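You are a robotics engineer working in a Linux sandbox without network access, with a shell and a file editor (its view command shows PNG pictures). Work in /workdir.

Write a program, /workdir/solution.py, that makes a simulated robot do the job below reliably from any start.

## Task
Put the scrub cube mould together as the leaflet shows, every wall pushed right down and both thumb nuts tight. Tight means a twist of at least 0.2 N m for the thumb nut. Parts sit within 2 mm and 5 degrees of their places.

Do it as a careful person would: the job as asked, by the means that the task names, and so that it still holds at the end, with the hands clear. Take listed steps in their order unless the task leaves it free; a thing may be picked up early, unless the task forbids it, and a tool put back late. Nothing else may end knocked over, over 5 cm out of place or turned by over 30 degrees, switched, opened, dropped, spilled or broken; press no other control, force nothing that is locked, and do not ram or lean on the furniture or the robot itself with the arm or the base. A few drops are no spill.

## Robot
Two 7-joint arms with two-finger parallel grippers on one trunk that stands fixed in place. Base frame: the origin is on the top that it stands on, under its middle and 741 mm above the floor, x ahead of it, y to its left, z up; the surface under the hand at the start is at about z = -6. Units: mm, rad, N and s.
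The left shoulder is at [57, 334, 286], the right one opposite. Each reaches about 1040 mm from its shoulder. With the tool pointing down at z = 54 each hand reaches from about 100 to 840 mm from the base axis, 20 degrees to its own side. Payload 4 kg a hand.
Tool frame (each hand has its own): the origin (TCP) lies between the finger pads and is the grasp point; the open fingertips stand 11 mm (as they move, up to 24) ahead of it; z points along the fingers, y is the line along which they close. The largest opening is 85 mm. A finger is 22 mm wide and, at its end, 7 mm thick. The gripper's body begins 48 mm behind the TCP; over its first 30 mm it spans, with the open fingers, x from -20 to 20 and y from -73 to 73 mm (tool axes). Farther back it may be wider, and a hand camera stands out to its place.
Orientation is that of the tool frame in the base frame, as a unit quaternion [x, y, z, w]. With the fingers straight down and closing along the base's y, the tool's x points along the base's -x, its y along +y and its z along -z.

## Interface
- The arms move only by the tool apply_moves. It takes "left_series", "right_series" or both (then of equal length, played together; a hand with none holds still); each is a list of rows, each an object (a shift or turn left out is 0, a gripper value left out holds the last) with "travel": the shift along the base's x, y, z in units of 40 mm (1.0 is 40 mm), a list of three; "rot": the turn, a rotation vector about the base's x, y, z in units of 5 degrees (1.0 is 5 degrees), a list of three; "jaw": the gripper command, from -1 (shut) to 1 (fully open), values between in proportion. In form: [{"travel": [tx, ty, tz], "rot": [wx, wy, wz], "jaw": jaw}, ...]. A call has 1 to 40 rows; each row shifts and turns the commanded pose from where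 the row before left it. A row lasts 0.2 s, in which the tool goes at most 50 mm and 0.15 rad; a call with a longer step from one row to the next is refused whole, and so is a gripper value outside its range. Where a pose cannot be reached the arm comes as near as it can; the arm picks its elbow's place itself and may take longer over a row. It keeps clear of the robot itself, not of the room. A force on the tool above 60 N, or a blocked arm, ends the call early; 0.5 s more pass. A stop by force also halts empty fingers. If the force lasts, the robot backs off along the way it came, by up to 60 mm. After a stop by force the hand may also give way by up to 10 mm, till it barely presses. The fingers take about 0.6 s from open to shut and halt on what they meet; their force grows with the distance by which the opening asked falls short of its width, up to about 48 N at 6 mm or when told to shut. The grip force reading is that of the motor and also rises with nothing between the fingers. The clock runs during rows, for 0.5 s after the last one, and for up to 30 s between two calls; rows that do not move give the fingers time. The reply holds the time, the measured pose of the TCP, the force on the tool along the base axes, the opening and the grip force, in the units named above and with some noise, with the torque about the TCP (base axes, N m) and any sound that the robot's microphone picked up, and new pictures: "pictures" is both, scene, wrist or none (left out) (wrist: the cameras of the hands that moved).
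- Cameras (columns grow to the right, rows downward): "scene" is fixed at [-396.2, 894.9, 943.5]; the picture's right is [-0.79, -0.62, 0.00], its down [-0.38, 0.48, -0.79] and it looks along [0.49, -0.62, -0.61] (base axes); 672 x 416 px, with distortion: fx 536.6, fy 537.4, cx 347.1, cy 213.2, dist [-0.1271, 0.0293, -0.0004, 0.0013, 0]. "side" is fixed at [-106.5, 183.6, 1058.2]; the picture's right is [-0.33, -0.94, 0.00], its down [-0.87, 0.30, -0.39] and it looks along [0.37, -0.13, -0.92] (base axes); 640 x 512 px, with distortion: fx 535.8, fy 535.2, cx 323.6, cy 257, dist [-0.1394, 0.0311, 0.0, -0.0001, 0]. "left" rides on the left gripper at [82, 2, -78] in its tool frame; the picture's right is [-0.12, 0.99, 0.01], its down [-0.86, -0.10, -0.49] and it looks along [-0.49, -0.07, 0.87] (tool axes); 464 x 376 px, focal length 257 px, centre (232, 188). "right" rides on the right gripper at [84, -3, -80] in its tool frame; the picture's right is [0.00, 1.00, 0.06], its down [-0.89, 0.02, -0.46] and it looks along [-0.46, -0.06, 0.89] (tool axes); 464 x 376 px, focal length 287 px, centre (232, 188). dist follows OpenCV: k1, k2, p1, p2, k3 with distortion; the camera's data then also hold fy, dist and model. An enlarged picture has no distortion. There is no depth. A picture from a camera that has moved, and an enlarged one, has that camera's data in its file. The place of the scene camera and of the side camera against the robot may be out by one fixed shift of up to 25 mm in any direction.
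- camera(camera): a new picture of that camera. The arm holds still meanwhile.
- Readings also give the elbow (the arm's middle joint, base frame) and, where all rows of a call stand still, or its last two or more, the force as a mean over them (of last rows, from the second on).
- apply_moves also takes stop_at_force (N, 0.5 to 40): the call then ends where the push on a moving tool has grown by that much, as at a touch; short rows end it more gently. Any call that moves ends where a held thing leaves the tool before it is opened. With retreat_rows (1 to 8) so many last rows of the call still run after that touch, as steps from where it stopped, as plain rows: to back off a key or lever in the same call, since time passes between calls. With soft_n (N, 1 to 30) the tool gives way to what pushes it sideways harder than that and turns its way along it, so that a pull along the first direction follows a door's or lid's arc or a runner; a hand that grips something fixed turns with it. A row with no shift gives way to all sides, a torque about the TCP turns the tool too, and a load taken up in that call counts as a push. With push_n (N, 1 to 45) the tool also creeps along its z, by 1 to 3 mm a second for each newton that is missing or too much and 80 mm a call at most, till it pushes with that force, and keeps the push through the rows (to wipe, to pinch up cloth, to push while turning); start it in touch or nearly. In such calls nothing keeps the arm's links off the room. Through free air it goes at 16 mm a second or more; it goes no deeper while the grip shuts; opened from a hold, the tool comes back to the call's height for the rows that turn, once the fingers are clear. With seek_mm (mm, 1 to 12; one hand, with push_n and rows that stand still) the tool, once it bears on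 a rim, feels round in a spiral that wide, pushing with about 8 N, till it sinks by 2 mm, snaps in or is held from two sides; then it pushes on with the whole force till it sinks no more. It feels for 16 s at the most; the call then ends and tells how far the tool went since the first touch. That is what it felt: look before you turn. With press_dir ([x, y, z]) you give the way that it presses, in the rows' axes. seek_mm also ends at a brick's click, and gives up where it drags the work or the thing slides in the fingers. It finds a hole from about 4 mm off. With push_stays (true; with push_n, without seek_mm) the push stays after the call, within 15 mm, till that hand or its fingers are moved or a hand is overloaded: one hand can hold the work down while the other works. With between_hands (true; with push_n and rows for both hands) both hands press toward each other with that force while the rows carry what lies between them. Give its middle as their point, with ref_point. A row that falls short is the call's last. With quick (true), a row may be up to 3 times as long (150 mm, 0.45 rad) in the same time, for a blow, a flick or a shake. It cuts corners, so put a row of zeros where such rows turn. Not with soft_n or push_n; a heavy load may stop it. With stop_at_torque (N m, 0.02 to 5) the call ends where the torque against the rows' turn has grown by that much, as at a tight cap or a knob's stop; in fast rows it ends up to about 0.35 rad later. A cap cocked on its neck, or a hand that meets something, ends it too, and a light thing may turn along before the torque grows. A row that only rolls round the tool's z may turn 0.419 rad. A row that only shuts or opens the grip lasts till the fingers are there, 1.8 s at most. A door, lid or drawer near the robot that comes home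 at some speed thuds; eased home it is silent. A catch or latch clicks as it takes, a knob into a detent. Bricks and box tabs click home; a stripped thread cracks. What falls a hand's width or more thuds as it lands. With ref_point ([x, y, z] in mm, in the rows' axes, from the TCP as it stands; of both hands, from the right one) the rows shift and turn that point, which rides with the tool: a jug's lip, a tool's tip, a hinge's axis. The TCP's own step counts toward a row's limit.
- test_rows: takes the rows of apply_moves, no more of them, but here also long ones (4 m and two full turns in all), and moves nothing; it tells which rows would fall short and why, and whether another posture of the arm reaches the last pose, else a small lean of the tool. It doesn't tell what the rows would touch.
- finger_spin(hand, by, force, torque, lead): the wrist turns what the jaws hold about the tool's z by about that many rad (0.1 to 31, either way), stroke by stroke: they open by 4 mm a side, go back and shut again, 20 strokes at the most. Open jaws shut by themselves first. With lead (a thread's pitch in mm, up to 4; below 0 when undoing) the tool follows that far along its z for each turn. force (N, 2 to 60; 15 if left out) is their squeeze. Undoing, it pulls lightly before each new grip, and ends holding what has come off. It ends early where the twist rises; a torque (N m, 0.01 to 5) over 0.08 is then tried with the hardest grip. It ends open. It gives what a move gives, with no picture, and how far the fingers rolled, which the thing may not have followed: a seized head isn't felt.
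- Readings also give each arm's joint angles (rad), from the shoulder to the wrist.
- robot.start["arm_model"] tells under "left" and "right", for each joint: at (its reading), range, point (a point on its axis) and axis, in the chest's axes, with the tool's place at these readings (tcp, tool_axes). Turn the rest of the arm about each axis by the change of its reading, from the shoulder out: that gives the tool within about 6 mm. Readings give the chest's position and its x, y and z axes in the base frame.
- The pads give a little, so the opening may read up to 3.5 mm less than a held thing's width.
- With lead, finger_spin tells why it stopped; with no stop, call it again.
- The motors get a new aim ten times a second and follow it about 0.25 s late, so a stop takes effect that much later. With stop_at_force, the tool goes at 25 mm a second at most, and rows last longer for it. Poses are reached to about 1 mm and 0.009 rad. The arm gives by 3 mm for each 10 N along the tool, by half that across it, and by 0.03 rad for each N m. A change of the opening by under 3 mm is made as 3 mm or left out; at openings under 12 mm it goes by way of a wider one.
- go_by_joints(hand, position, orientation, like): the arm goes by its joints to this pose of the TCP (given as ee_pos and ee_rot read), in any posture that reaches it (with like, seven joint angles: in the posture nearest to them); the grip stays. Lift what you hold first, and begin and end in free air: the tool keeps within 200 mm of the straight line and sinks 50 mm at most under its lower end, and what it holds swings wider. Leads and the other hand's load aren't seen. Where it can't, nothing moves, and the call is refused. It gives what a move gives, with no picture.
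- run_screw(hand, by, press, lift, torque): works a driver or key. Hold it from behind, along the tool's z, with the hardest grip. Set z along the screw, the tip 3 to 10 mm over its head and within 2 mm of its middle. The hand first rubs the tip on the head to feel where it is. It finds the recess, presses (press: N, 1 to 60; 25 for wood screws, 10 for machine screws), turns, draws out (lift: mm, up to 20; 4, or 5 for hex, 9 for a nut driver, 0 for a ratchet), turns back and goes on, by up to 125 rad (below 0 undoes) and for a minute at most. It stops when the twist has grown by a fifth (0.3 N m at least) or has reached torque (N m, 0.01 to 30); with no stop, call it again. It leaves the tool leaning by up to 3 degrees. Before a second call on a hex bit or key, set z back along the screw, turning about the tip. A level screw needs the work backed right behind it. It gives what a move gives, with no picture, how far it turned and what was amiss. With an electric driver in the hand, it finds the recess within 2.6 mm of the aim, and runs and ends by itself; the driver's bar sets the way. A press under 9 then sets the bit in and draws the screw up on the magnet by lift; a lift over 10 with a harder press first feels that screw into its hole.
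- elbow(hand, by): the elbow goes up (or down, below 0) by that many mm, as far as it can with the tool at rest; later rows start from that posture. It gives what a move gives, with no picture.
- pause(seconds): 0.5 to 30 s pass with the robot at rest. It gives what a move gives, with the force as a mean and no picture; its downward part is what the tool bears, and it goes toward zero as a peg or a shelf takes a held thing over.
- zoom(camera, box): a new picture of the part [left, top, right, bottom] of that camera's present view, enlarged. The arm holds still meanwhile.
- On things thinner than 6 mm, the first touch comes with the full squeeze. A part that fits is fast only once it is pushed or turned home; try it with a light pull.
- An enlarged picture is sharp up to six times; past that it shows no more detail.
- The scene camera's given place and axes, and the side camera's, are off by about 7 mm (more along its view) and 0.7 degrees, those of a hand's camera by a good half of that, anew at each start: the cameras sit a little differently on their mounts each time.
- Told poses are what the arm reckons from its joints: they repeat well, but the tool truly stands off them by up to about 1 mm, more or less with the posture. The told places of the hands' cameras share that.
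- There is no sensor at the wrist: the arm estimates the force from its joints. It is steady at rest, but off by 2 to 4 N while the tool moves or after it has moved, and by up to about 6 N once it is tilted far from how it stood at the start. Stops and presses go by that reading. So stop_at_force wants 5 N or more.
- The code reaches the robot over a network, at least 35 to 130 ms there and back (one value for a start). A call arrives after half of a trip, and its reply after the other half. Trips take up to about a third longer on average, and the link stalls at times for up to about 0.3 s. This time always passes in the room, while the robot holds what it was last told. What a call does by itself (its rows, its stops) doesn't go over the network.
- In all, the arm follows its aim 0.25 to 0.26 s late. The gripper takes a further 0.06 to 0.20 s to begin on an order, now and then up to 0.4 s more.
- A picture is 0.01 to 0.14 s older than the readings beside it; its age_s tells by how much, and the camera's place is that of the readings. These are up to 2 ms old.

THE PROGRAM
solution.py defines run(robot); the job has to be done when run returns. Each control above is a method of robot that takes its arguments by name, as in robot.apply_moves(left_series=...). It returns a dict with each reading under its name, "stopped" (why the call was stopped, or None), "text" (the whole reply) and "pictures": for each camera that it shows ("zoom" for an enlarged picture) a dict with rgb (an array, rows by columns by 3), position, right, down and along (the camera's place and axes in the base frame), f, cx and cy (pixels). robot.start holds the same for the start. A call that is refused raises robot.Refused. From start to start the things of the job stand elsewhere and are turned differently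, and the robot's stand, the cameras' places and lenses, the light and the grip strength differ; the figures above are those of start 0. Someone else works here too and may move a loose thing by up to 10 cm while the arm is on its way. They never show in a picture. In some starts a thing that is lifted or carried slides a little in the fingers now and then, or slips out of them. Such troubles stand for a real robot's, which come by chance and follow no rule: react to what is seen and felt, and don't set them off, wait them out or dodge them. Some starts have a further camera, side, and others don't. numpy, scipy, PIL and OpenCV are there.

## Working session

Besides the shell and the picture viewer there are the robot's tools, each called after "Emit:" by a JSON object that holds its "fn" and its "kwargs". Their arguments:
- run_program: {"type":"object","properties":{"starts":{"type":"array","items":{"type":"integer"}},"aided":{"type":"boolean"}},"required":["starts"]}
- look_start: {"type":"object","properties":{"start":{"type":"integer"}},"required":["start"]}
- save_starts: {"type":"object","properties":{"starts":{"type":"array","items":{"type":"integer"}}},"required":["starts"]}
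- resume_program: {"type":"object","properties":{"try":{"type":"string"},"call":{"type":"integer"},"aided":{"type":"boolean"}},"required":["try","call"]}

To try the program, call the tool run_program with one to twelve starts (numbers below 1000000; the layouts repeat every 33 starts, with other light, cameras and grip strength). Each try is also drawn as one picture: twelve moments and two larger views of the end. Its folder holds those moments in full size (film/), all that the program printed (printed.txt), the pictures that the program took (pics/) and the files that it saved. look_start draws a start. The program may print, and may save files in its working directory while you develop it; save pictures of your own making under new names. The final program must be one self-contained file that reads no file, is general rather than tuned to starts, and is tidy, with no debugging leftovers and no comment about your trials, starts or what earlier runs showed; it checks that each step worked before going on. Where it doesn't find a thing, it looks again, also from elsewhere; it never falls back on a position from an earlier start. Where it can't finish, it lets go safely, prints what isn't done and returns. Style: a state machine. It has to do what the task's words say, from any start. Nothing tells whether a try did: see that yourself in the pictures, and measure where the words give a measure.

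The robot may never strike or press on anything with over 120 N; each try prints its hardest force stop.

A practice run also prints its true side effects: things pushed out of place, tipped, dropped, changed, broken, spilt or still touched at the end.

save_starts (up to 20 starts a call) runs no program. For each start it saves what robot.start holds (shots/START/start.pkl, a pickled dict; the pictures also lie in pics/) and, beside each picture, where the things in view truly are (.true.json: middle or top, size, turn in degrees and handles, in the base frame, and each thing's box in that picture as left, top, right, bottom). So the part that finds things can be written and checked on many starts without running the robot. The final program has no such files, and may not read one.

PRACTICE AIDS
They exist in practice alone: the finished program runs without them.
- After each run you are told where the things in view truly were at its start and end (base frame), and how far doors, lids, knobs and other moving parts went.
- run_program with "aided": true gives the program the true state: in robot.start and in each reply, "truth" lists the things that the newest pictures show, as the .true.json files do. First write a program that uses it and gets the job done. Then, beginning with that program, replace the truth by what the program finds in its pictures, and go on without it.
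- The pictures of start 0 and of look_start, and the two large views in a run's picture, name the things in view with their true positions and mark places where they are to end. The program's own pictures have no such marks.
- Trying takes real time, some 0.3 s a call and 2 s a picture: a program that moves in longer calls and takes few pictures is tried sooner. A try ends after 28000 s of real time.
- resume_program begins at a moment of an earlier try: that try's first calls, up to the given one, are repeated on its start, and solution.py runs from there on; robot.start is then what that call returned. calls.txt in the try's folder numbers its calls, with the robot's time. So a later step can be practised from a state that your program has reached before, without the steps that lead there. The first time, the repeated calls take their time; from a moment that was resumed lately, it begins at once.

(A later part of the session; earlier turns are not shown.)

View /tmp/m.png

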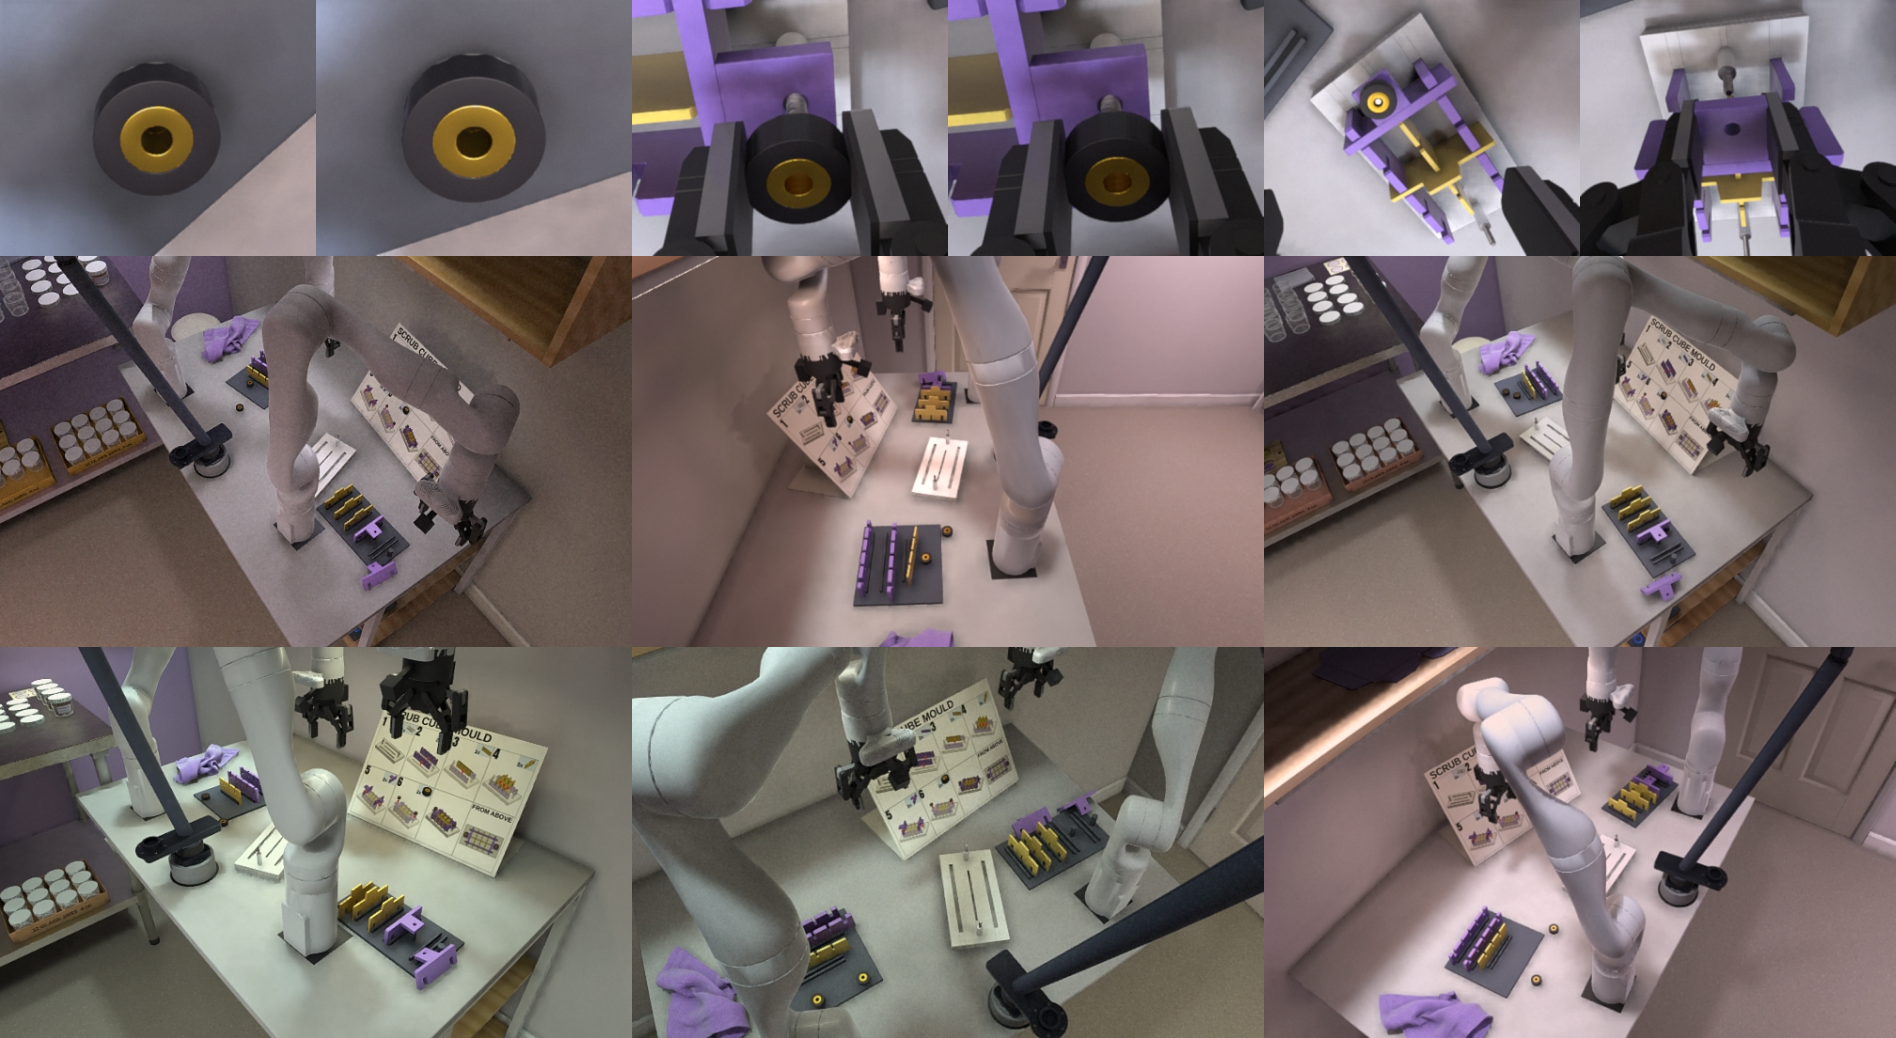

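```bash
cd /workdir && ls -la . src dev runs && cat src/a_geom.py src/b_kin.py
```

```text
.:
total 72
drwxr-xr-x  8 agent agent  4096 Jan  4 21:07 .
drwxr-xr-x 22 root  root   4096 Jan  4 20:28 ..
drwxr-xr-x  2 agent agent  4096 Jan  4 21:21 dev
drwxr-xr-x  2 agent agent  4096 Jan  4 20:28 pics
drwxr-xr-x  6 agent agent  4096 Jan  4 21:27 runs
drwxr-xr-x 38 agent agent  4096 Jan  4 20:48 shots
-rw-r--r--  1 agent agent 34956 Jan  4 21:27 solution.py
drwxr-xr-x  2 agent agent  4096 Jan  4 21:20 src
drwxr-xr-x  3 agent agent  4096 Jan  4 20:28 start0

dev:
total 64
drwxr-xr-x 2 agent agent 4096 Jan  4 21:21 .
drwxr-xr-x 8 agent agent 4096 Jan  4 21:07 ..
-rw-r--r-- 1 agent agent 1558 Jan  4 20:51 base0.py
-rw-r--r-- 1 agent agent  582 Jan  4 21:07 build.py
-rw-r--r-- 1 agent agent  482 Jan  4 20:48 lay.py
-rw-r--r-- 1 agent agent 1029 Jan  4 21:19 leaf.py
-rw-r--r-- 1 agent agent 5220 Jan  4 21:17 meas.py
-rw-r--r-- 1 agent agent 2655 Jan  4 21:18 meas2.py
-rw-r--r-- 1 agent agent  957 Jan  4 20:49 mont.py
-rw-r--r-- 1 agent agent  874 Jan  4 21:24 t1.py
-rw-r--r-- 1 agent agent 1070 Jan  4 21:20 util.py
-rw-r--r-- 1 agent agent 1541 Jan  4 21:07 x1.py
-rw-r--r-- 1 agent agent 4856 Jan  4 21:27 x2.py
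-rw-r--r-- 1 agent agent 2257 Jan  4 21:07 x_base.py

runs:
total 24
drwxr-xr-x 6 agent agent 4096 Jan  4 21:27 .
drwxr-xr-x 8 agent agent 4096 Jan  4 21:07 ..
drwxr-xr-x 4 agent agent 4096 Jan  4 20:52 003_start0
drwxr-xr-x 4 agent agent 4096 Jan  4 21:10 004_start0
drwxr-xr-x 4 agent agent 4096 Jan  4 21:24 005_start0
drwxr-xr-x 4 agent agent 4096 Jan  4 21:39 006_start0

src:
total 44
drwxr-xr-x 2 agent agent  4096 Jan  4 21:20 .
drwxr-xr-x 8 agent agent  4096 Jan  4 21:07 ..
-rw-r--r-- 1 agent agent  3594 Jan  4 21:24 a_geom.py
-rw-r--r-- 1 agent agent  4408 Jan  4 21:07 b_kin.py
-rw-r--r-- 1 agent agent  7292 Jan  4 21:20 c_shapes.py
-rw-r--r-- 1 agent agent 12630 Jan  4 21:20 d_vision.py
import cv2
import numpy as np
from scipy.spatial.transform import Rotation

# ---------------------------------------------------------------- geometry

HANDS = ("left", "right")
X, Y, Z = np.eye(3)
rad, deg, norm, inv = np.radians, np.degrees, np.linalg.norm, np.linalg.inv


def unit(v):
    return v / np.maximum(norm(v, axis=-1, keepdims=True), 1e-12)


def turn(vector):
    """Rotation matrices of rotation vectors."""
    return Rotation.from_rotvec(vector).as_matrix()


def turn_of(matrix):
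    """Rotation vectors of rotation matrices."""
    return Rotation.from_matrix(matrix).as_rotvec()


def pose(rotation=None, position=(0, 0, 0)):
    result = np.eye(4)
    if rotation is not None:
        result[:3, :3] = rotation
    result[:3, 3] = position
    return result


def shift(x, y, z):
    return pose(None, (x, y, z))


def spin(axis, degrees):
    return pose(turn(axis * rad(degrees)))


def apply(frame, points):
    return np.asarray(points, float) @ frame[:3, :3].T + frame[:3, 3]


def moved(frame, vector):
    """The frame shifted along the base's axes."""
    return pose(frame[:3, :3], frame[:3, 3] + vector)


def gap(a, b):
    """Distance (mm) and angle (degrees) between two frames."""
    return norm(a[:3, 3] - b[:3, 3]), deg(norm(turn_of(a[:3, :3] @ b[:3, :3].T)))


def heading(vector):
    return deg(np.arctan2(vector[1], vector[0]))


def tool_down(position, yaw=0.0, lean=0.0):
    """A tool pose whose camera faces `yaw`; a positive lean makes it look more steeply down."""
    return pose(turn(Z * rad(yaw)) @ np.diag([-1.0, 1.0, -1.0]) @ turn(Y * rad(lean)), position)


def place(frames, boxes):
    """Boxes, given by two corners, set into frames. Each becomes five rows: axes, middle, half sizes."""
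    frames, boxes = np.asarray(frames), np.asarray(boxes, float)
    axes = np.swapaxes(frames[..., :3, :3], -1, -2)
    result = np.zeros(frames.shape[:-2] + (len(boxes), 5, 3))
    result[..., :3, :] = axes[..., None, :, :]
    result[..., 3, :] = boxes.mean(1) @ axes + frames[..., None, :3, 3]
    result[..., 4, :] = np.abs(boxes[:, 1] - boxes[:, 0]) / 2
    return result


def joined(box_sets):
    return np.concatenate([np.zeros((0, 5, 3))] + list(box_sets))


def clearance(movers, obstacles, enough=30.0):
    """For each moving box, its distance from the nearest obstacle, up to `enough`."""
    flat = movers.reshape(-1, 5, 3)
    result = np.full(len(flat), float(enough))
    extents = [np.einsum("nij,ni->nj", np.abs(b[:, :3]), b[:, 4]) for b in (flat, obstacles)]
    apart = np.abs(flat[:, None, 3] - obstacles[:, 3]) - extents[0][:, None] - extents[1]
    i, j = np.nonzero((apart < enough).all(2))
    a, b = flat[i], obstacles[j]
    crossed = unit(np.cross(a[:, :3, None], b[:, None, :3]).reshape(-1, 9, 3) + 1e-9)
    axes = np.concatenate([a[:, :3], b[:, :3], crossed], 1)
    spans = np.concatenate([(a[:, 3] - b[:, 3])[:, None], a[:, :3] * a[:, 4, :, None], b[:, :3] * b[:, 4, :, None]], 1)
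    lengths = np.abs(axes @ spans.transpose(0, 2, 1))
    np.minimum.at(result, i, (lengths[..., 0] - lengths[..., 1:].sum(2)).max(1))
    return result.reshape(movers.shape[:-2])


def hidden(points, eye, boxes):
    """Which points a box hides from the eye."""
    start = np.einsum("bij,bj->bi", boxes[:, :3], eye - boxes[:, 3])
    ray = ((points - eye) @ boxes[:, :3].reshape(-1, 3).T).reshape(len(points), len(boxes), 3) + 1e-9
    middle, half = -start / ray, (boxes[:, 4] - 0.1) / np.abs(ray)
    enter, leave = (middle - half).max(2), (middle + half).min(2)
    return ((enter < leave) & (enter > 0) & (enter < 1)).any(1)
from a_geom import *  # DEV


# -------------------------------------------------------------- kinematics

class Kinematics:
    """Forward and inverse kinematics of one arm, for many postures at once."""

    def __init__(self, model, chest):
        points = np.array(model["point"] + [model["tcp"]], float) + chest
        axes = unit(np.array(model["axis"], float))
        tool = np.array(model["tool_axes"], float).T
        for i, angle in enumerate(model["at"]):
            back = turn(-angle * axes[i])
            points[i + 1:] = (points[i + 1:] - points[i]) @ back.T + points[i]
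            axes[i + 1:] = axes[i + 1:] @ back.T
            tool = back @ tool
        self.points, self.axes, self.tool = points, np.round(axes), np.round(tool)
        self.low, self.high = np.array(model["range"], float).T
        self.shoulder = np.array([points[0, 0], points[0, 1], points[1, 2]])
        self.upper, self.fore, self.hand = np.diff(points[[1, 3, 5, 7], 2])

    def chain(self, q):
        """Joint points with the TCP last, joint axes and tool axes."""
        q = np.atleast_2d(q)
        rotation = np.tile(np.eye(3), (len(q), 1, 1))
        points, axes = [np.tile(self.points[0], (len(q), 1))], []
        for i in range(7):
            axes.append(rotation @ self.axes[i])
            rotation = rotation @ turn(q[:, i, None] * self.axes[i])
            points.append(points[-1] + rotation @ (self.points[i + 1] - self.points[i]))
        return np.stack(points, 1), np.stack(axes, 1), rotation @ self.tool

    def frames(self, q):
        points, _, rotation = self.chain(q)
        result = np.tile(np.eye(4), (len(points), 1, 1))
        result[:, :3, :3], result[:, :3, 3] = rotation, points[:, 7]
        return result

    def slack(self, q):
        """How far the posture is from its nearest joint limit (rad)."""
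        return np.minimum(q - self.low, self.high - q).min(-1)

    def solve(self, frames, swivel=0.0):
        """Elbow-up postures for tool frames, with the elbow swung aside by `swivel` (rad)."""
        frames = np.reshape(frames, (-1, 4, 4))
        reach = frames[:, :3, 3] - self.hand * frames[:, :3, 2] - self.shoulder
        length = norm(reach, axis=1, keepdims=True)
        along = reach / length
        up = unit(Z - along * along[:, 2:])
        swivel = np.reshape(swivel, (-1, 1))
        out = up * np.cos(swivel) + np.cross(along, up) * np.sin(swivel)
        cosine = np.clip((self.upper ** 2 + length ** 2 - self.fore ** 2) / (2 * self.upper * length), -1, 0.9999)
        upper = along * cosine + out * np.sqrt(1 - cosine ** 2)
        fore = unit(reach - self.upper * upper)
        hinge = unit(np.cross(upper, fore))
        first = self._euler(np.stack([np.cross(hinge, upper), hinge, upper], 2))
        flipped = np.abs(first[:, 2]) > np.pi / 2
        first[flipped] = first[flipped] * [1, -1, 1] - np.sign(first[flipped]) * [np.pi, 0, np.pi]
        forearm = np.stack([np.cross(hinge, fore), hinge, fore], 1)
        last = self._euler(forearm @ frames[:, :3, :3] @ self.tool.T)
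        bend = np.arccos(np.clip((upper * fore).sum(1), -1, 1))
        return self.refine(frames, np.c_[first, bend, last] * self.axes.sum(1))

    def refine(self, frames, q, rounds=4):
        """Postures near `q` for the frames, and whether each one reaches its frame."""
        frames, q = np.reshape(frames, (-1, 4, 4)), np.array(np.atleast_2d(q), float)
        for step in range(rounds + 1):
            points, axes, rotation = self.chain(q)
            error = np.c_[frames[:, :3, 3] - points[:, 7],
                          300 * turn_of(frames[:, :3, :3] @ rotation.transpose(0, 2, 1))]
            if step < rounds:
                columns = np.concatenate([np.cross(axes, points[:, 7:] - points[:, :7]), 300 * axes], 2)
                normal = columns.transpose(0, 2, 1) @ columns + 25 * np.eye(6)
                q += np.clip((columns @ np.linalg.solve(normal, error[..., None]))[..., 0], -0.3, 0.3)
        return q, (norm(error, axis=1) < 1.0) & (self.slack(q) > 0)

    @staticmethod
    def _euler(m):
        """Angles about z, y and z, the middle one positive."""
        first = np.arctan2(m[:, 1, 2], m[:, 0, 2])
        middle = np.arccos(np.clip(m[:, 2, 2], -1, 1))
        both = np.arctan2(m[:, 1, 0] - m[:, 0, 1], m[:, 0, 0] + m[:, 1, 1])
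        return np.c_[first, middle, (both - first + np.pi) % (2 * np.pi) - np.pi]
```

```bash
cd /workdir && cat src/c_shapes.py src/d_vision.py
```

```text
from b_kin import *  # DEV


# ------------------------------------------------------------------ shapes

class Shape:
    """A solid of prisms at its nominal size: faces to draw, edge points to fit, boxes to hit."""

    def __init__(self, kind, colour):
        self.kind, self.colour = kind, colour
        self.faces = []
        self.edges = np.zeros((0, 5, 3))    # point, tangent, two face normals, (round, hollow, number)
        self.boxes = np.zeros((0, 2, 3))    # lowest and highest corner

    def edge(self, a, b, first, second, round_=False, hollow=False):
        length = norm(b - a)
        count = max(1, int(length / 2.5))
        points = a + (np.arange(count)[:, None] + 0.5) / count * (b - a)
        rest = [(b - a) / length, first, second, [round_, hollow, len(self.edges)]]
        self.edges = np.concatenate([self.edges, [[point] + rest for point in points]])

    def prism(self, outline, axis, low, high, round_=False, hole=False):
        """An outline in the two other axes, drawn out along `axis` from `low` to `high`."""
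        outline, way = np.array(outline, float), np.eye(3)[axis]
        under, over = np.insert(outline, axis, low, 1), np.insert(outline, axis, high, 1)
        sense = np.sign(np.cross(under, np.roll(under, -1, 0)).sum(0) @ way) * (-1 if hole else 1)
        normals = sense * unit(np.cross(np.roll(under, -1, 0) - under, way))
        if not hole:
            self.faces += [(under, -way), (over, way)]
        for i, normal in enumerate(normals):
            j = (i + 1) % len(outline)
            self.edge(under[i], under[j], -way, normal)
            self.edge(over[i], over[j], way, normal)
            if not hole:
                blunt = round_ or normal @ normals[i - 1] > 0.5
                self.edge(under[i], over[i], normal, normals[i - 1], blunt, (under[j] - under[i]) @ normals[i - 1] > 0)
                self.faces.append((np.array([under[i], under[j], over[j], over[i]]), normal))

    def box(self, low, high):
        self.boxes = np.concatenate([self.boxes, [[low, high]]])


def rectangle(x0, x1, y0, y1):
    return [(x0, y0), (x1, y0), (x1, y1), (x0, y1)]


def circle(x, y, radius, count=24):
    angles = np.arange(count) * 2 * np.pi / count
    return np.c_[np.cos(angles), np.sin(angles)] * radius / np.cos(np.pi / count) + (x, y)


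WIDE, NARROW = 4.4, 2.4     # half widths of the slots for walls and for dividers
WALL_Y, CELL_X, END_X, STUD_X = 37.0, 33.0, 68.0, 94.0
GROOVE_DEPTH, NOTCH_DEPTH, CHAMFER = 8.0, 20.4, 1.6
BASE_HEIGHT, RIM, SLEEVE_TOP, STUD_TOP = 20.0, 40.0, 32.0, 54.0
BOARD_HEIGHT = 8.0
NUT_RADIUS, NUT_HEIGHT, COLLAR = 13.5, 16.0, 5.0


def make_base():
    shape = Shape("base", "white")
    shape.prism(rectangle(-115, 115, -60, 60), 2, -BASE_HEIGHT, 0)
    shape.box((-115, -60, -BASE_HEIGHT), (115, 60, 0))
    for y, width, length in ((-WALL_Y, WIDE, 85.4), (0, NARROW, 63.4), (WALL_Y, WIDE, 85.4)):
        shape.prism(rectangle(-length, length, y - width, y + width), 2, -GROOVE_DEPTH, 0, hole=True)
    for x in (-STUD_X, STUD_X):
        shape.prism(circle(x, 0, 6), 2, 0, SLEEVE_TOP, round_=True)
        shape.box((x - 5, -5, 0), (x + 5, 5, SLEEVE_TOP))
        shape.box((x - 3, -3, 0), (x + 3, 3, STUD_TOP))
    shape.edges = shape.edges[shape.edges[:, 2, 2] > 0.5]
    return shape


def make_plate(kind, colour, size, notches, from_top, handle=0.0):
    """A notched plate: x along it, y through it, z up from the middle of its lower edge."""
    shape, c = Shape(kind, colour), CHAMFER
    end, face, height = size[0] / 2, size[1] / 2, size[2]
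    outline = [(-end, c), (c - end, 0)]
    for x, half in notches:
        outline += [(x - half - c, 0), (x - half, c), (x - half, NOTCH_DEPTH),
                    (x + half, NOTCH_DEPTH), (x + half, c), (x + half + c, 0)]
    outline += [(end - c, 0), (end, c), (end, height - c), (end - c, height)]
    if handle:
        outline += [(handle, height), (handle, height + handle), (-handle, height + handle), (-handle, height)]
        shape.box((-handle, -face, height - c), (handle, face, height + handle))
    outline = np.array(outline + [(c - end, height), (-end, height - c)])
    shape.box((c / 2 - end, -face, NOTCH_DEPTH), (end - c / 2, face, height - c / 2))
    teeth = [c / 2 - end] + [x + side * half for x, half in notches for side in (-1, 1)] + [end - c / 2]
    for a, b in zip(teeth[::2], teeth[1::2]):
        shape.box((a, -face, c), (b, face, NOTCH_DEPTH + c))
    if from_top:
        outline[:, 1] = height - outline[:, 1]
        shape.boxes[:, :, 2] = height - shape.boxes[:, ::-1, 2]
    shape.prism(outline, 1, -face, face)
    return shape


def make_end_wall():
    shape = make_plate("end wall", "purple", (106, 8, RIM), [(-WALL_Y, WIDE), (WALL_Y, WIDE)], False)
    shape.prism(rectangle(-16, 16, 4, 38), 2, SLEEVE_TOP, RIM)
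    shape.prism(circle(0, STUD_X - END_X, 3.5, 12), 2, SLEEVE_TOP, RIM, hole=True)
    shape.box((-16, 0, SLEEVE_TOP), (16, 38, RIM))
    x, y, z = shape.edges[:, 0].T
    shape.edges = shape.edges[~((np.abs(x) < 16.1) & np.isclose(y, 4) & (z > SLEEVE_TOP - 0.1))]
    return shape


def make_nut():
    shape = Shape("thumb nut", "black")
    shape.prism(circle(0, 0, NUT_RADIUS, 32), 2, COLLAR, NUT_HEIGHT, round_=True)
    shape.prism(circle(0, 0, 7), 2, 0, NUT_HEIGHT, round_=True)
    shape.prism(circle(0, 0, 3, 12), 2, 0, NUT_HEIGHT, hole=True)
    for a, b in ((12.4, 5.2), (9.5, 9.5), (5.2, 12.4)):
        shape.box((-a, -b, COLLAR), (a, b, NUT_HEIGHT))
    shape.box((-5, -5, 0), (5, 5, NUT_HEIGHT))
    return shape


CELL_NOTCHES = [(-CELL_X, NARROW), (0, NARROW), (CELL_X, NARROW)]
BASE = make_base()
SIDE = make_plate("side wall", "purple", (170, 8, 48), [(-END_X, WIDE)] + CELL_NOTCHES + [(END_X, WIDE)], True)
LONG = make_plate("long divider", "yellow", (126, 4, 48), CELL_NOTCHES, True)
CROSS = make_plate("cross divider", "yellow", (106, 4, RIM), [(-WALL_Y, WIDE), (0, NARROW), (WALL_Y, WIDE)], False, 16)
END = make_end_wall()
NUT = make_nut()


class Thing:
    """A shape at its place and size."""

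    def __init__(self, shape, frame, size):
        self.shape, self.frame, self.size = shape, frame, size

    def at(self, points):
        """Base-frame places of nominal points of the shape."""
        return apply(self.frame, np.asarray(points, float) * self.size)

    def boxes(self):
        return place(self.frame, self.shape.boxes * self.size)

    def points(self):
        return self.at(self.shape.edges[:, 0])

    def middle(self):
        corners = self.shape.boxes.reshape(-1, 3)
        return self.at((corners.min(0) + corners.max(0)) / 2)


def tip_of(opening):
    """How far the fingertips stand ahead of the TCP: they swing on links."""
    return np.sqrt(57.5 ** 2 - (opening / 2 - 5.7) ** 2) - 33.2


def finger_boxes(opening):
    """The gripper's moving parts in the tool frame, the two pads first."""
    pad, tip = opening / 2, tip_of(opening)
    steps = [(11, 0, 7.5, 0, 38), (11, 0, 14, 19, 38), (14, 1, 22, 31, 45), (20, 1, 32, 39, 58)]
    boxes = [[(-x, side * (pad + inner), tip - back), (x, side * (pad + outer), tip - front)]
             for x, inner, outer, front, back in steps for side in (-1, 1)]
    knuckle = max(62, pad + 32)
    return np.array(boxes + [[(-20, -knuckle, -95), (20, knuckle, -44)]])
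from c_shapes import *  # DEV


# ---------------------------------------------------------------- pictures

def told_frame(picture):
    axes = Rotation.from_matrix(np.c_[picture["right"], picture["down"], picture["along"]])
    return pose(axes.as_matrix(), picture["position"])


def sample(image, pixels, outside=None, method=cv2.INTER_LINEAR):
    """The image's values at an array of pixel places."""
    flat = np.clip(pixels.reshape(-1, 2), -9999, 9999).astype(np.float32)
    grid = np.concatenate([flat, np.zeros((1024 - len(flat) % 1024, 2), np.float32)]).reshape(-1, 1024, 2)
    border = cv2.BORDER_REPLICATE if outside is None else cv2.BORDER_CONSTANT
    values = cv2.remap(image, grid, None, method, borderMode=border, borderValue=[outside or 0] * 4)
    return values.reshape((-1,) + image.shape[2:])[:len(flat)].reshape(pixels.shape[:-1] + image.shape[2:])


class Camera:
    """A hand's camera: where it is told to sit, and what calibration adds to that."""

    def __init__(self, picture, tool):
        self.mount = inv(tool) @ told_frame(picture)
        self.correction = np.eye(4)
        self.balance = np.ones(3, np.float32)
        self.f, self.centre = picture["f"], np.array([picture["cx"], picture["cy"]])
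        self.extent = np.array(picture["rgb"].shape[1::-1])

    def balance_white(self, views):
        """Takes the bright half of the pictures, which is mostly table, as neutral."""
        pixels = np.concatenate([view.image[:220].reshape(-1, 3) for view in views])
        level = pixels.mean(1)
        tint = np.median(pixels[level >= np.median(level)] / level[level >= np.median(level), None], 0)
        self.balance = (1 / tint).astype(np.float32)

    def pixels(self, tool, points):
        local = apply(inv(tool @ self.mount @ self.correction), points)
        return self.f * local[:, :2] / np.maximum(local[:, 2:], 1) + self.centre

    def window(self, tool, points):
        """The box to enlarge so that it holds the points; None where that is most of the view."""
        pixels = np.clip(self.pixels(tool, points), 0, self.extent)
        share = max(((np.ptp(pixels, axis=0) + 30) / self.extent).max(), 0.2)
        if share > 0.85:
            return None
        half = share * self.extent / 2
        middle = np.clip((pixels.min(0) + pixels.max(0)) / 2, half, self.extent - half)
        return [int(v) for v in np.r_[middle - half, middle + half]]


class View:
    """One picture of a hand's camera."""

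    def __init__(self, picture, camera, opening):
        self.camera, self.told = camera, told_frame(picture)
        self.f, self.centre = picture["f"], np.array([picture["cx"], picture["cy"]]) - 0.5
        self.image = cv2.GaussianBlur(np.asarray(picture["rgb"], np.float32), (0, 0), 0.7)
        self.fingers = place(self.told @ inv(camera.mount), finger_boxes(opening))
        self.fingers[:, 4] += (1.5, 0, 1.5)
        self._masks, self._fields = {}, {}

    @property
    def frame(self):
        return self.told @ self.camera.correction

    @property
    def eye(self):
        return self.frame[:3, 3]

    def project(self, points):
        local = apply(inv(self.frame), points)
        return self.f * local[..., :2] / np.maximum(local[..., 2:], 1) + self.centre

    def grain(self, points):
        """Millimetres to a pixel at the points."""
        return np.maximum(apply(inv(self.frame), points)[..., 2], 20) / self.f

    def rays(self, pixels):
        flat = (pixels - self.centre) / self.f
        return np.concatenate([flat, np.ones_like(flat[..., :1])], -1) @ self.frame[:3, :3].T

    def on_level(self, pixels, z):
        rays = self.rays(pixels)
        return self.eye + rays * (z - self.eye[2]) / np.minimum(rays[..., 2:], -1e-3)

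    def slope(self, points, normals):
        """Pixels that the points go along picture normals, for each mm along the base's axes."""
        local = apply(inv(self.frame), points)
        depth = np.maximum(local[..., 2:], 1)
        along = -(normals * local[..., :2]).sum(-1, keepdims=True) / depth
        return self.f / depth * np.concatenate([normals, along], -1) @ self.frame[:3, :3].T

    def inside(self, pixels, rim=4):
        return ((pixels > rim) & (pixels < self.camera.extent - 1 - rim)).all(-1)

    def sees(self, points, blockers=()):
        return self.inside(self.project(points)) & ~hidden(points, self.eye, joined([self.fingers, *blockers]))

    def mask(self, colour):
        if not self._masks:
            red, green, blue = np.moveaxis(np.log(self.image * self.camera.balance + 10), 2, 0)
            self._masks["purple"] = np.float32((blue - green > 0.24) & (red - green > 0.08))
            self._masks["yellow"] = np.float32((red - blue > 0.45) & (green - blue > 0.3))
        return self._masks[colour]


# ------------------------------------------------------------ edge fitting

class Match:
    """Edge points of a thing, and where a picture shows them within `reach` mm."""

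    def __init__(self, thing, view, reach, blockers=()):
        self.thing, self.view = thing, view
        self.span = float(np.clip(reach / view.grain(thing.middle()), 2.5, 30))
        index, pixels, normals, outline = self._visible(blockers)
        offsets, strengths = self._search(pixels, normals, outline) if len(index) else (np.zeros(0),) * 2
        found = strengths > 0.012
        self.tried = len(index)
        self.model = thing.shape.edges[index[found], 0]
        self.pixels = (pixels + normals * offsets[:, None])[found]
        self.normals, self.weights = normals[found], np.minimum(strengths[found] / 0.05, 1)

    def _visible(self, blockers):
        """The edge points in sight that no other edge crowds, with normals that leave their face."""
        thing, view = self.thing, self.view
        edges, points, axes = thing.shape.edges, thing.points(), thing.frame[:3, :3]
        facing = np.einsum("nij,nj->ni", edges[:, 2:4], (view.eye - points) @ axes) > 0
        outline = facing[:, 0] != facing[:, 1]
        index = np.nonzero(facing.any(1) & (edges[:, 4, 1] == 0) & (outline | (edges[:, 4, 0] == 0)))[0]
        index = index[view.sees(points[index], [thing.boxes(), *blockers])]
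        edges, points = edges[index], points[index]
        pixels = view.project(points)
        tangents = unit(view.project(points + 0.1 * edges[:, 1] @ axes.T) - pixels)
        normals = tangents[:, ::-1] * (1, -1)
        seen, other = np.where(facing[index, :1, None], edges[:, 2:4], edges[:, 3:1:-1]).transpose(1, 0, 2)
        leaving = (other - seen * (other * seen).sum(1, keepdims=True)) @ axes.T
        normals *= np.sign((view.slope(points, normals) * leaving).sum(1, keepdims=True))
        across = np.abs(normals @ pixels.T - (normals * pixels).sum(1, keepdims=True))
        along = np.abs(tangents @ pixels.T - (tangents * pixels).sum(1, keepdims=True))
        i, j = np.nonzero((across < 3.2) & (along < 1.4 / view.grain(points)[:, None]))
        crowding = ((norm(np.cross(edges[j, 0] - edges[i, 0], edges[i, 1]), axis=1) > 1.2)
                    & (np.abs((normals[i] * normals[j]).sum(1)) > 0.8))
        clear = ~np.isin(np.arange(len(index)), i[crowding])
        return index[clear], pixels[clear], normals[clear], outline[index][clear]

    def _search(self, pixels, normals, outline):
        """The best change of colour across each edge point: its offset in pixels and its strength."""
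        steps = np.arange(-np.ceil(self.span) - 1, np.ceil(self.span) + 1.1, 0.5)
        lines = pixels[:, None] + normals[:, None] * steps[:, None]
        beside = (normals[:, ::-1] * (1, -1))[:, None]
        profile = np.mean([sample(self.view.image, lines + k * beside, method=cv2.INTER_CUBIC) for k in (-1, 0, 1)], 0)
        change = np.gradient(profile, 0.5, axis=1)
        size = norm(change, axis=2)
        strength = size / (norm(profile, axis=2) + 60)
        colour, favour = self.thing.shape.colour, 1.0
        if colour == "white":
            strength *= change.sum(2) < 0
        elif colour in ("purple", "yellow"):
            inner, outer = (sample(self.view.mask(colour), lines + k * normals[:, None]) for k in (-2, 3))
            strength *= 0.05 + 0.95 * inner
            favour = 1 - 0.7 * np.where(outline[:, None], outer, 1 - outer)
        peak = (size >= np.roll(size, 1, 1)) & (size > np.roll(size, -1, 1)) & (np.abs(steps) <= self.span)
        best = (peak * np.minimum(strength, 0.08) * favour * np.exp(-(steps / self.span) ** 2)).argmax(1)
        rows = np.arange(len(pixels))
        before, top, after = (size[rows, np.clip(best + k, 0, len(steps) - 1)] for k in (-1, 0, 1))
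        between = 0.25 * (before - after) / np.minimum(before - 2 * top + after, -1e-6)
        return steps[best] + np.clip(between, -0.5, 0.5), (peak * strength)[rows, best]

    def misses(self):
        return ((self.view.project(self.thing.at(self.model)) - self.pixels) * self.normals).sum(1)

    def hits(self):
        return int((np.abs(self.misses()) < max(0.8, 0.3 / self.view.grain(self.thing.middle()))).sum())


def support(matches):
    """The share of the edge points in sight that the pictures bear out."""
    return sum(match.hits() for match in matches) / (sum(match.tried for match in matches) + 3)


class Belief:
    """Where a thing is taken to be, and how surely: in mm and degrees along the axes of `about`."""

    def __init__(self, thing, mm, degrees, about=None):
        self.about = pose(None, thing.middle()) if about is None else about
        self.local = inv(thing.frame) @ self.about
        self.weights = 1 / np.r_[np.broadcast_to(mm, 3), rad(np.broadcast_to(degrees, 3))] ** 2


def solve(matches, beliefs, calibrate=False):
    """Moves things to fit their matches; to calibrate, also the camera on its mount and the size."""
    things, camera = list(beliefs), matches[-1].view.camera
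    stations = list(dict.fromkeys(tuple(np.round(m.view.told[:3, 3] / 3)) for m in matches))
    first_station = 6 * len(things) + 7
    drift = np.zeros((len(stations), 3))
    weights = np.concatenate([beliefs[thing].weights for thing in things]
                             + [1 / np.r_[6, 6, 8, rad([1, 1, 1]), 0.1] ** 2 if calibrate else np.full(7, 1e16),
                                np.full(drift.size, 1 / 0.25 ** 2 if len(stations) > 1 else 1e12)])
    size = things[0].size
    for loosen in (8, 4, 2, 1, 1) if calibrate else (2, 1, 1):
        anchors = [thing.frame @ beliefs[thing].local for thing in things]
        offsets = [inv(beliefs[t].about) @ a for t, a in zip(things, anchors)] + [camera.correction if calibrate else pose()]
        state = np.concatenate([np.r_[o[:3, 3], turn_of(o[:3, :3])] for o in offsets] + [[things[0].size - size], drift.ravel()])
        normal, pull = np.diag(weights), weights * state
        for match in matches:
            view, k = match.view, things.index(match.thing)
            station = stations.index(tuple(np.round(view.told[:3, 3] / 3)))
            points = match.thing.at(match.model)
            slope = view.slope(points, match.normals)
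            misses = match.misses() + slope @ drift[station]
            rows = np.zeros((len(points), len(weights)))
            for column, frame, sign in ((6 * k, anchors[k], 1), (6 * len(things), view.frame, -1)):
                moment = np.cross(points - frame[:3, 3], slope)
                rows[:, column:column + 6] = sign * np.c_[slope @ frame[:3, :3], moment @ frame[:3, :3]]
            rows[:, first_station - 1] = (slope * (match.model @ match.thing.frame[:3, :3].T)).sum(1)
            rows[:, first_station + 3 * station:][:, :3] = slope
            trust = match.weights / (1 + (misses / (0.2 * match.span * loosen)) ** 2) / 0.7 ** 2
            normal += rows.T @ (rows * trust[:, None])
            pull += rows.T @ (trust * misses)
        step = -np.linalg.solve(normal, pull)
        changes = [pose(turn(part[3:]), part[:3]) for part in step[:first_station - 1].reshape(-1, 6)]
        for thing, anchor, change in zip(things, anchors, changes):
            thing.frame = anchor @ change @ inv(beliefs[thing].local)
            thing.size += step[first_station - 1] * calibrate
        if calibrate:
            camera.correction = camera.correction @ changes[-1]
        drift += step[first_station:].reshape(-1, 3)


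def fit(thing, views, belief, reaches, blockers=(), calibrate=False):
    """Settles a thing on the pictures' edges, searching ever closer. Returns its support."""
    for reach in reaches:
        matches = [Match(thing, view, reach, blockers) for view in views]
        solve(matches, {thing: belief}, calibrate)
    return support(matches)
```

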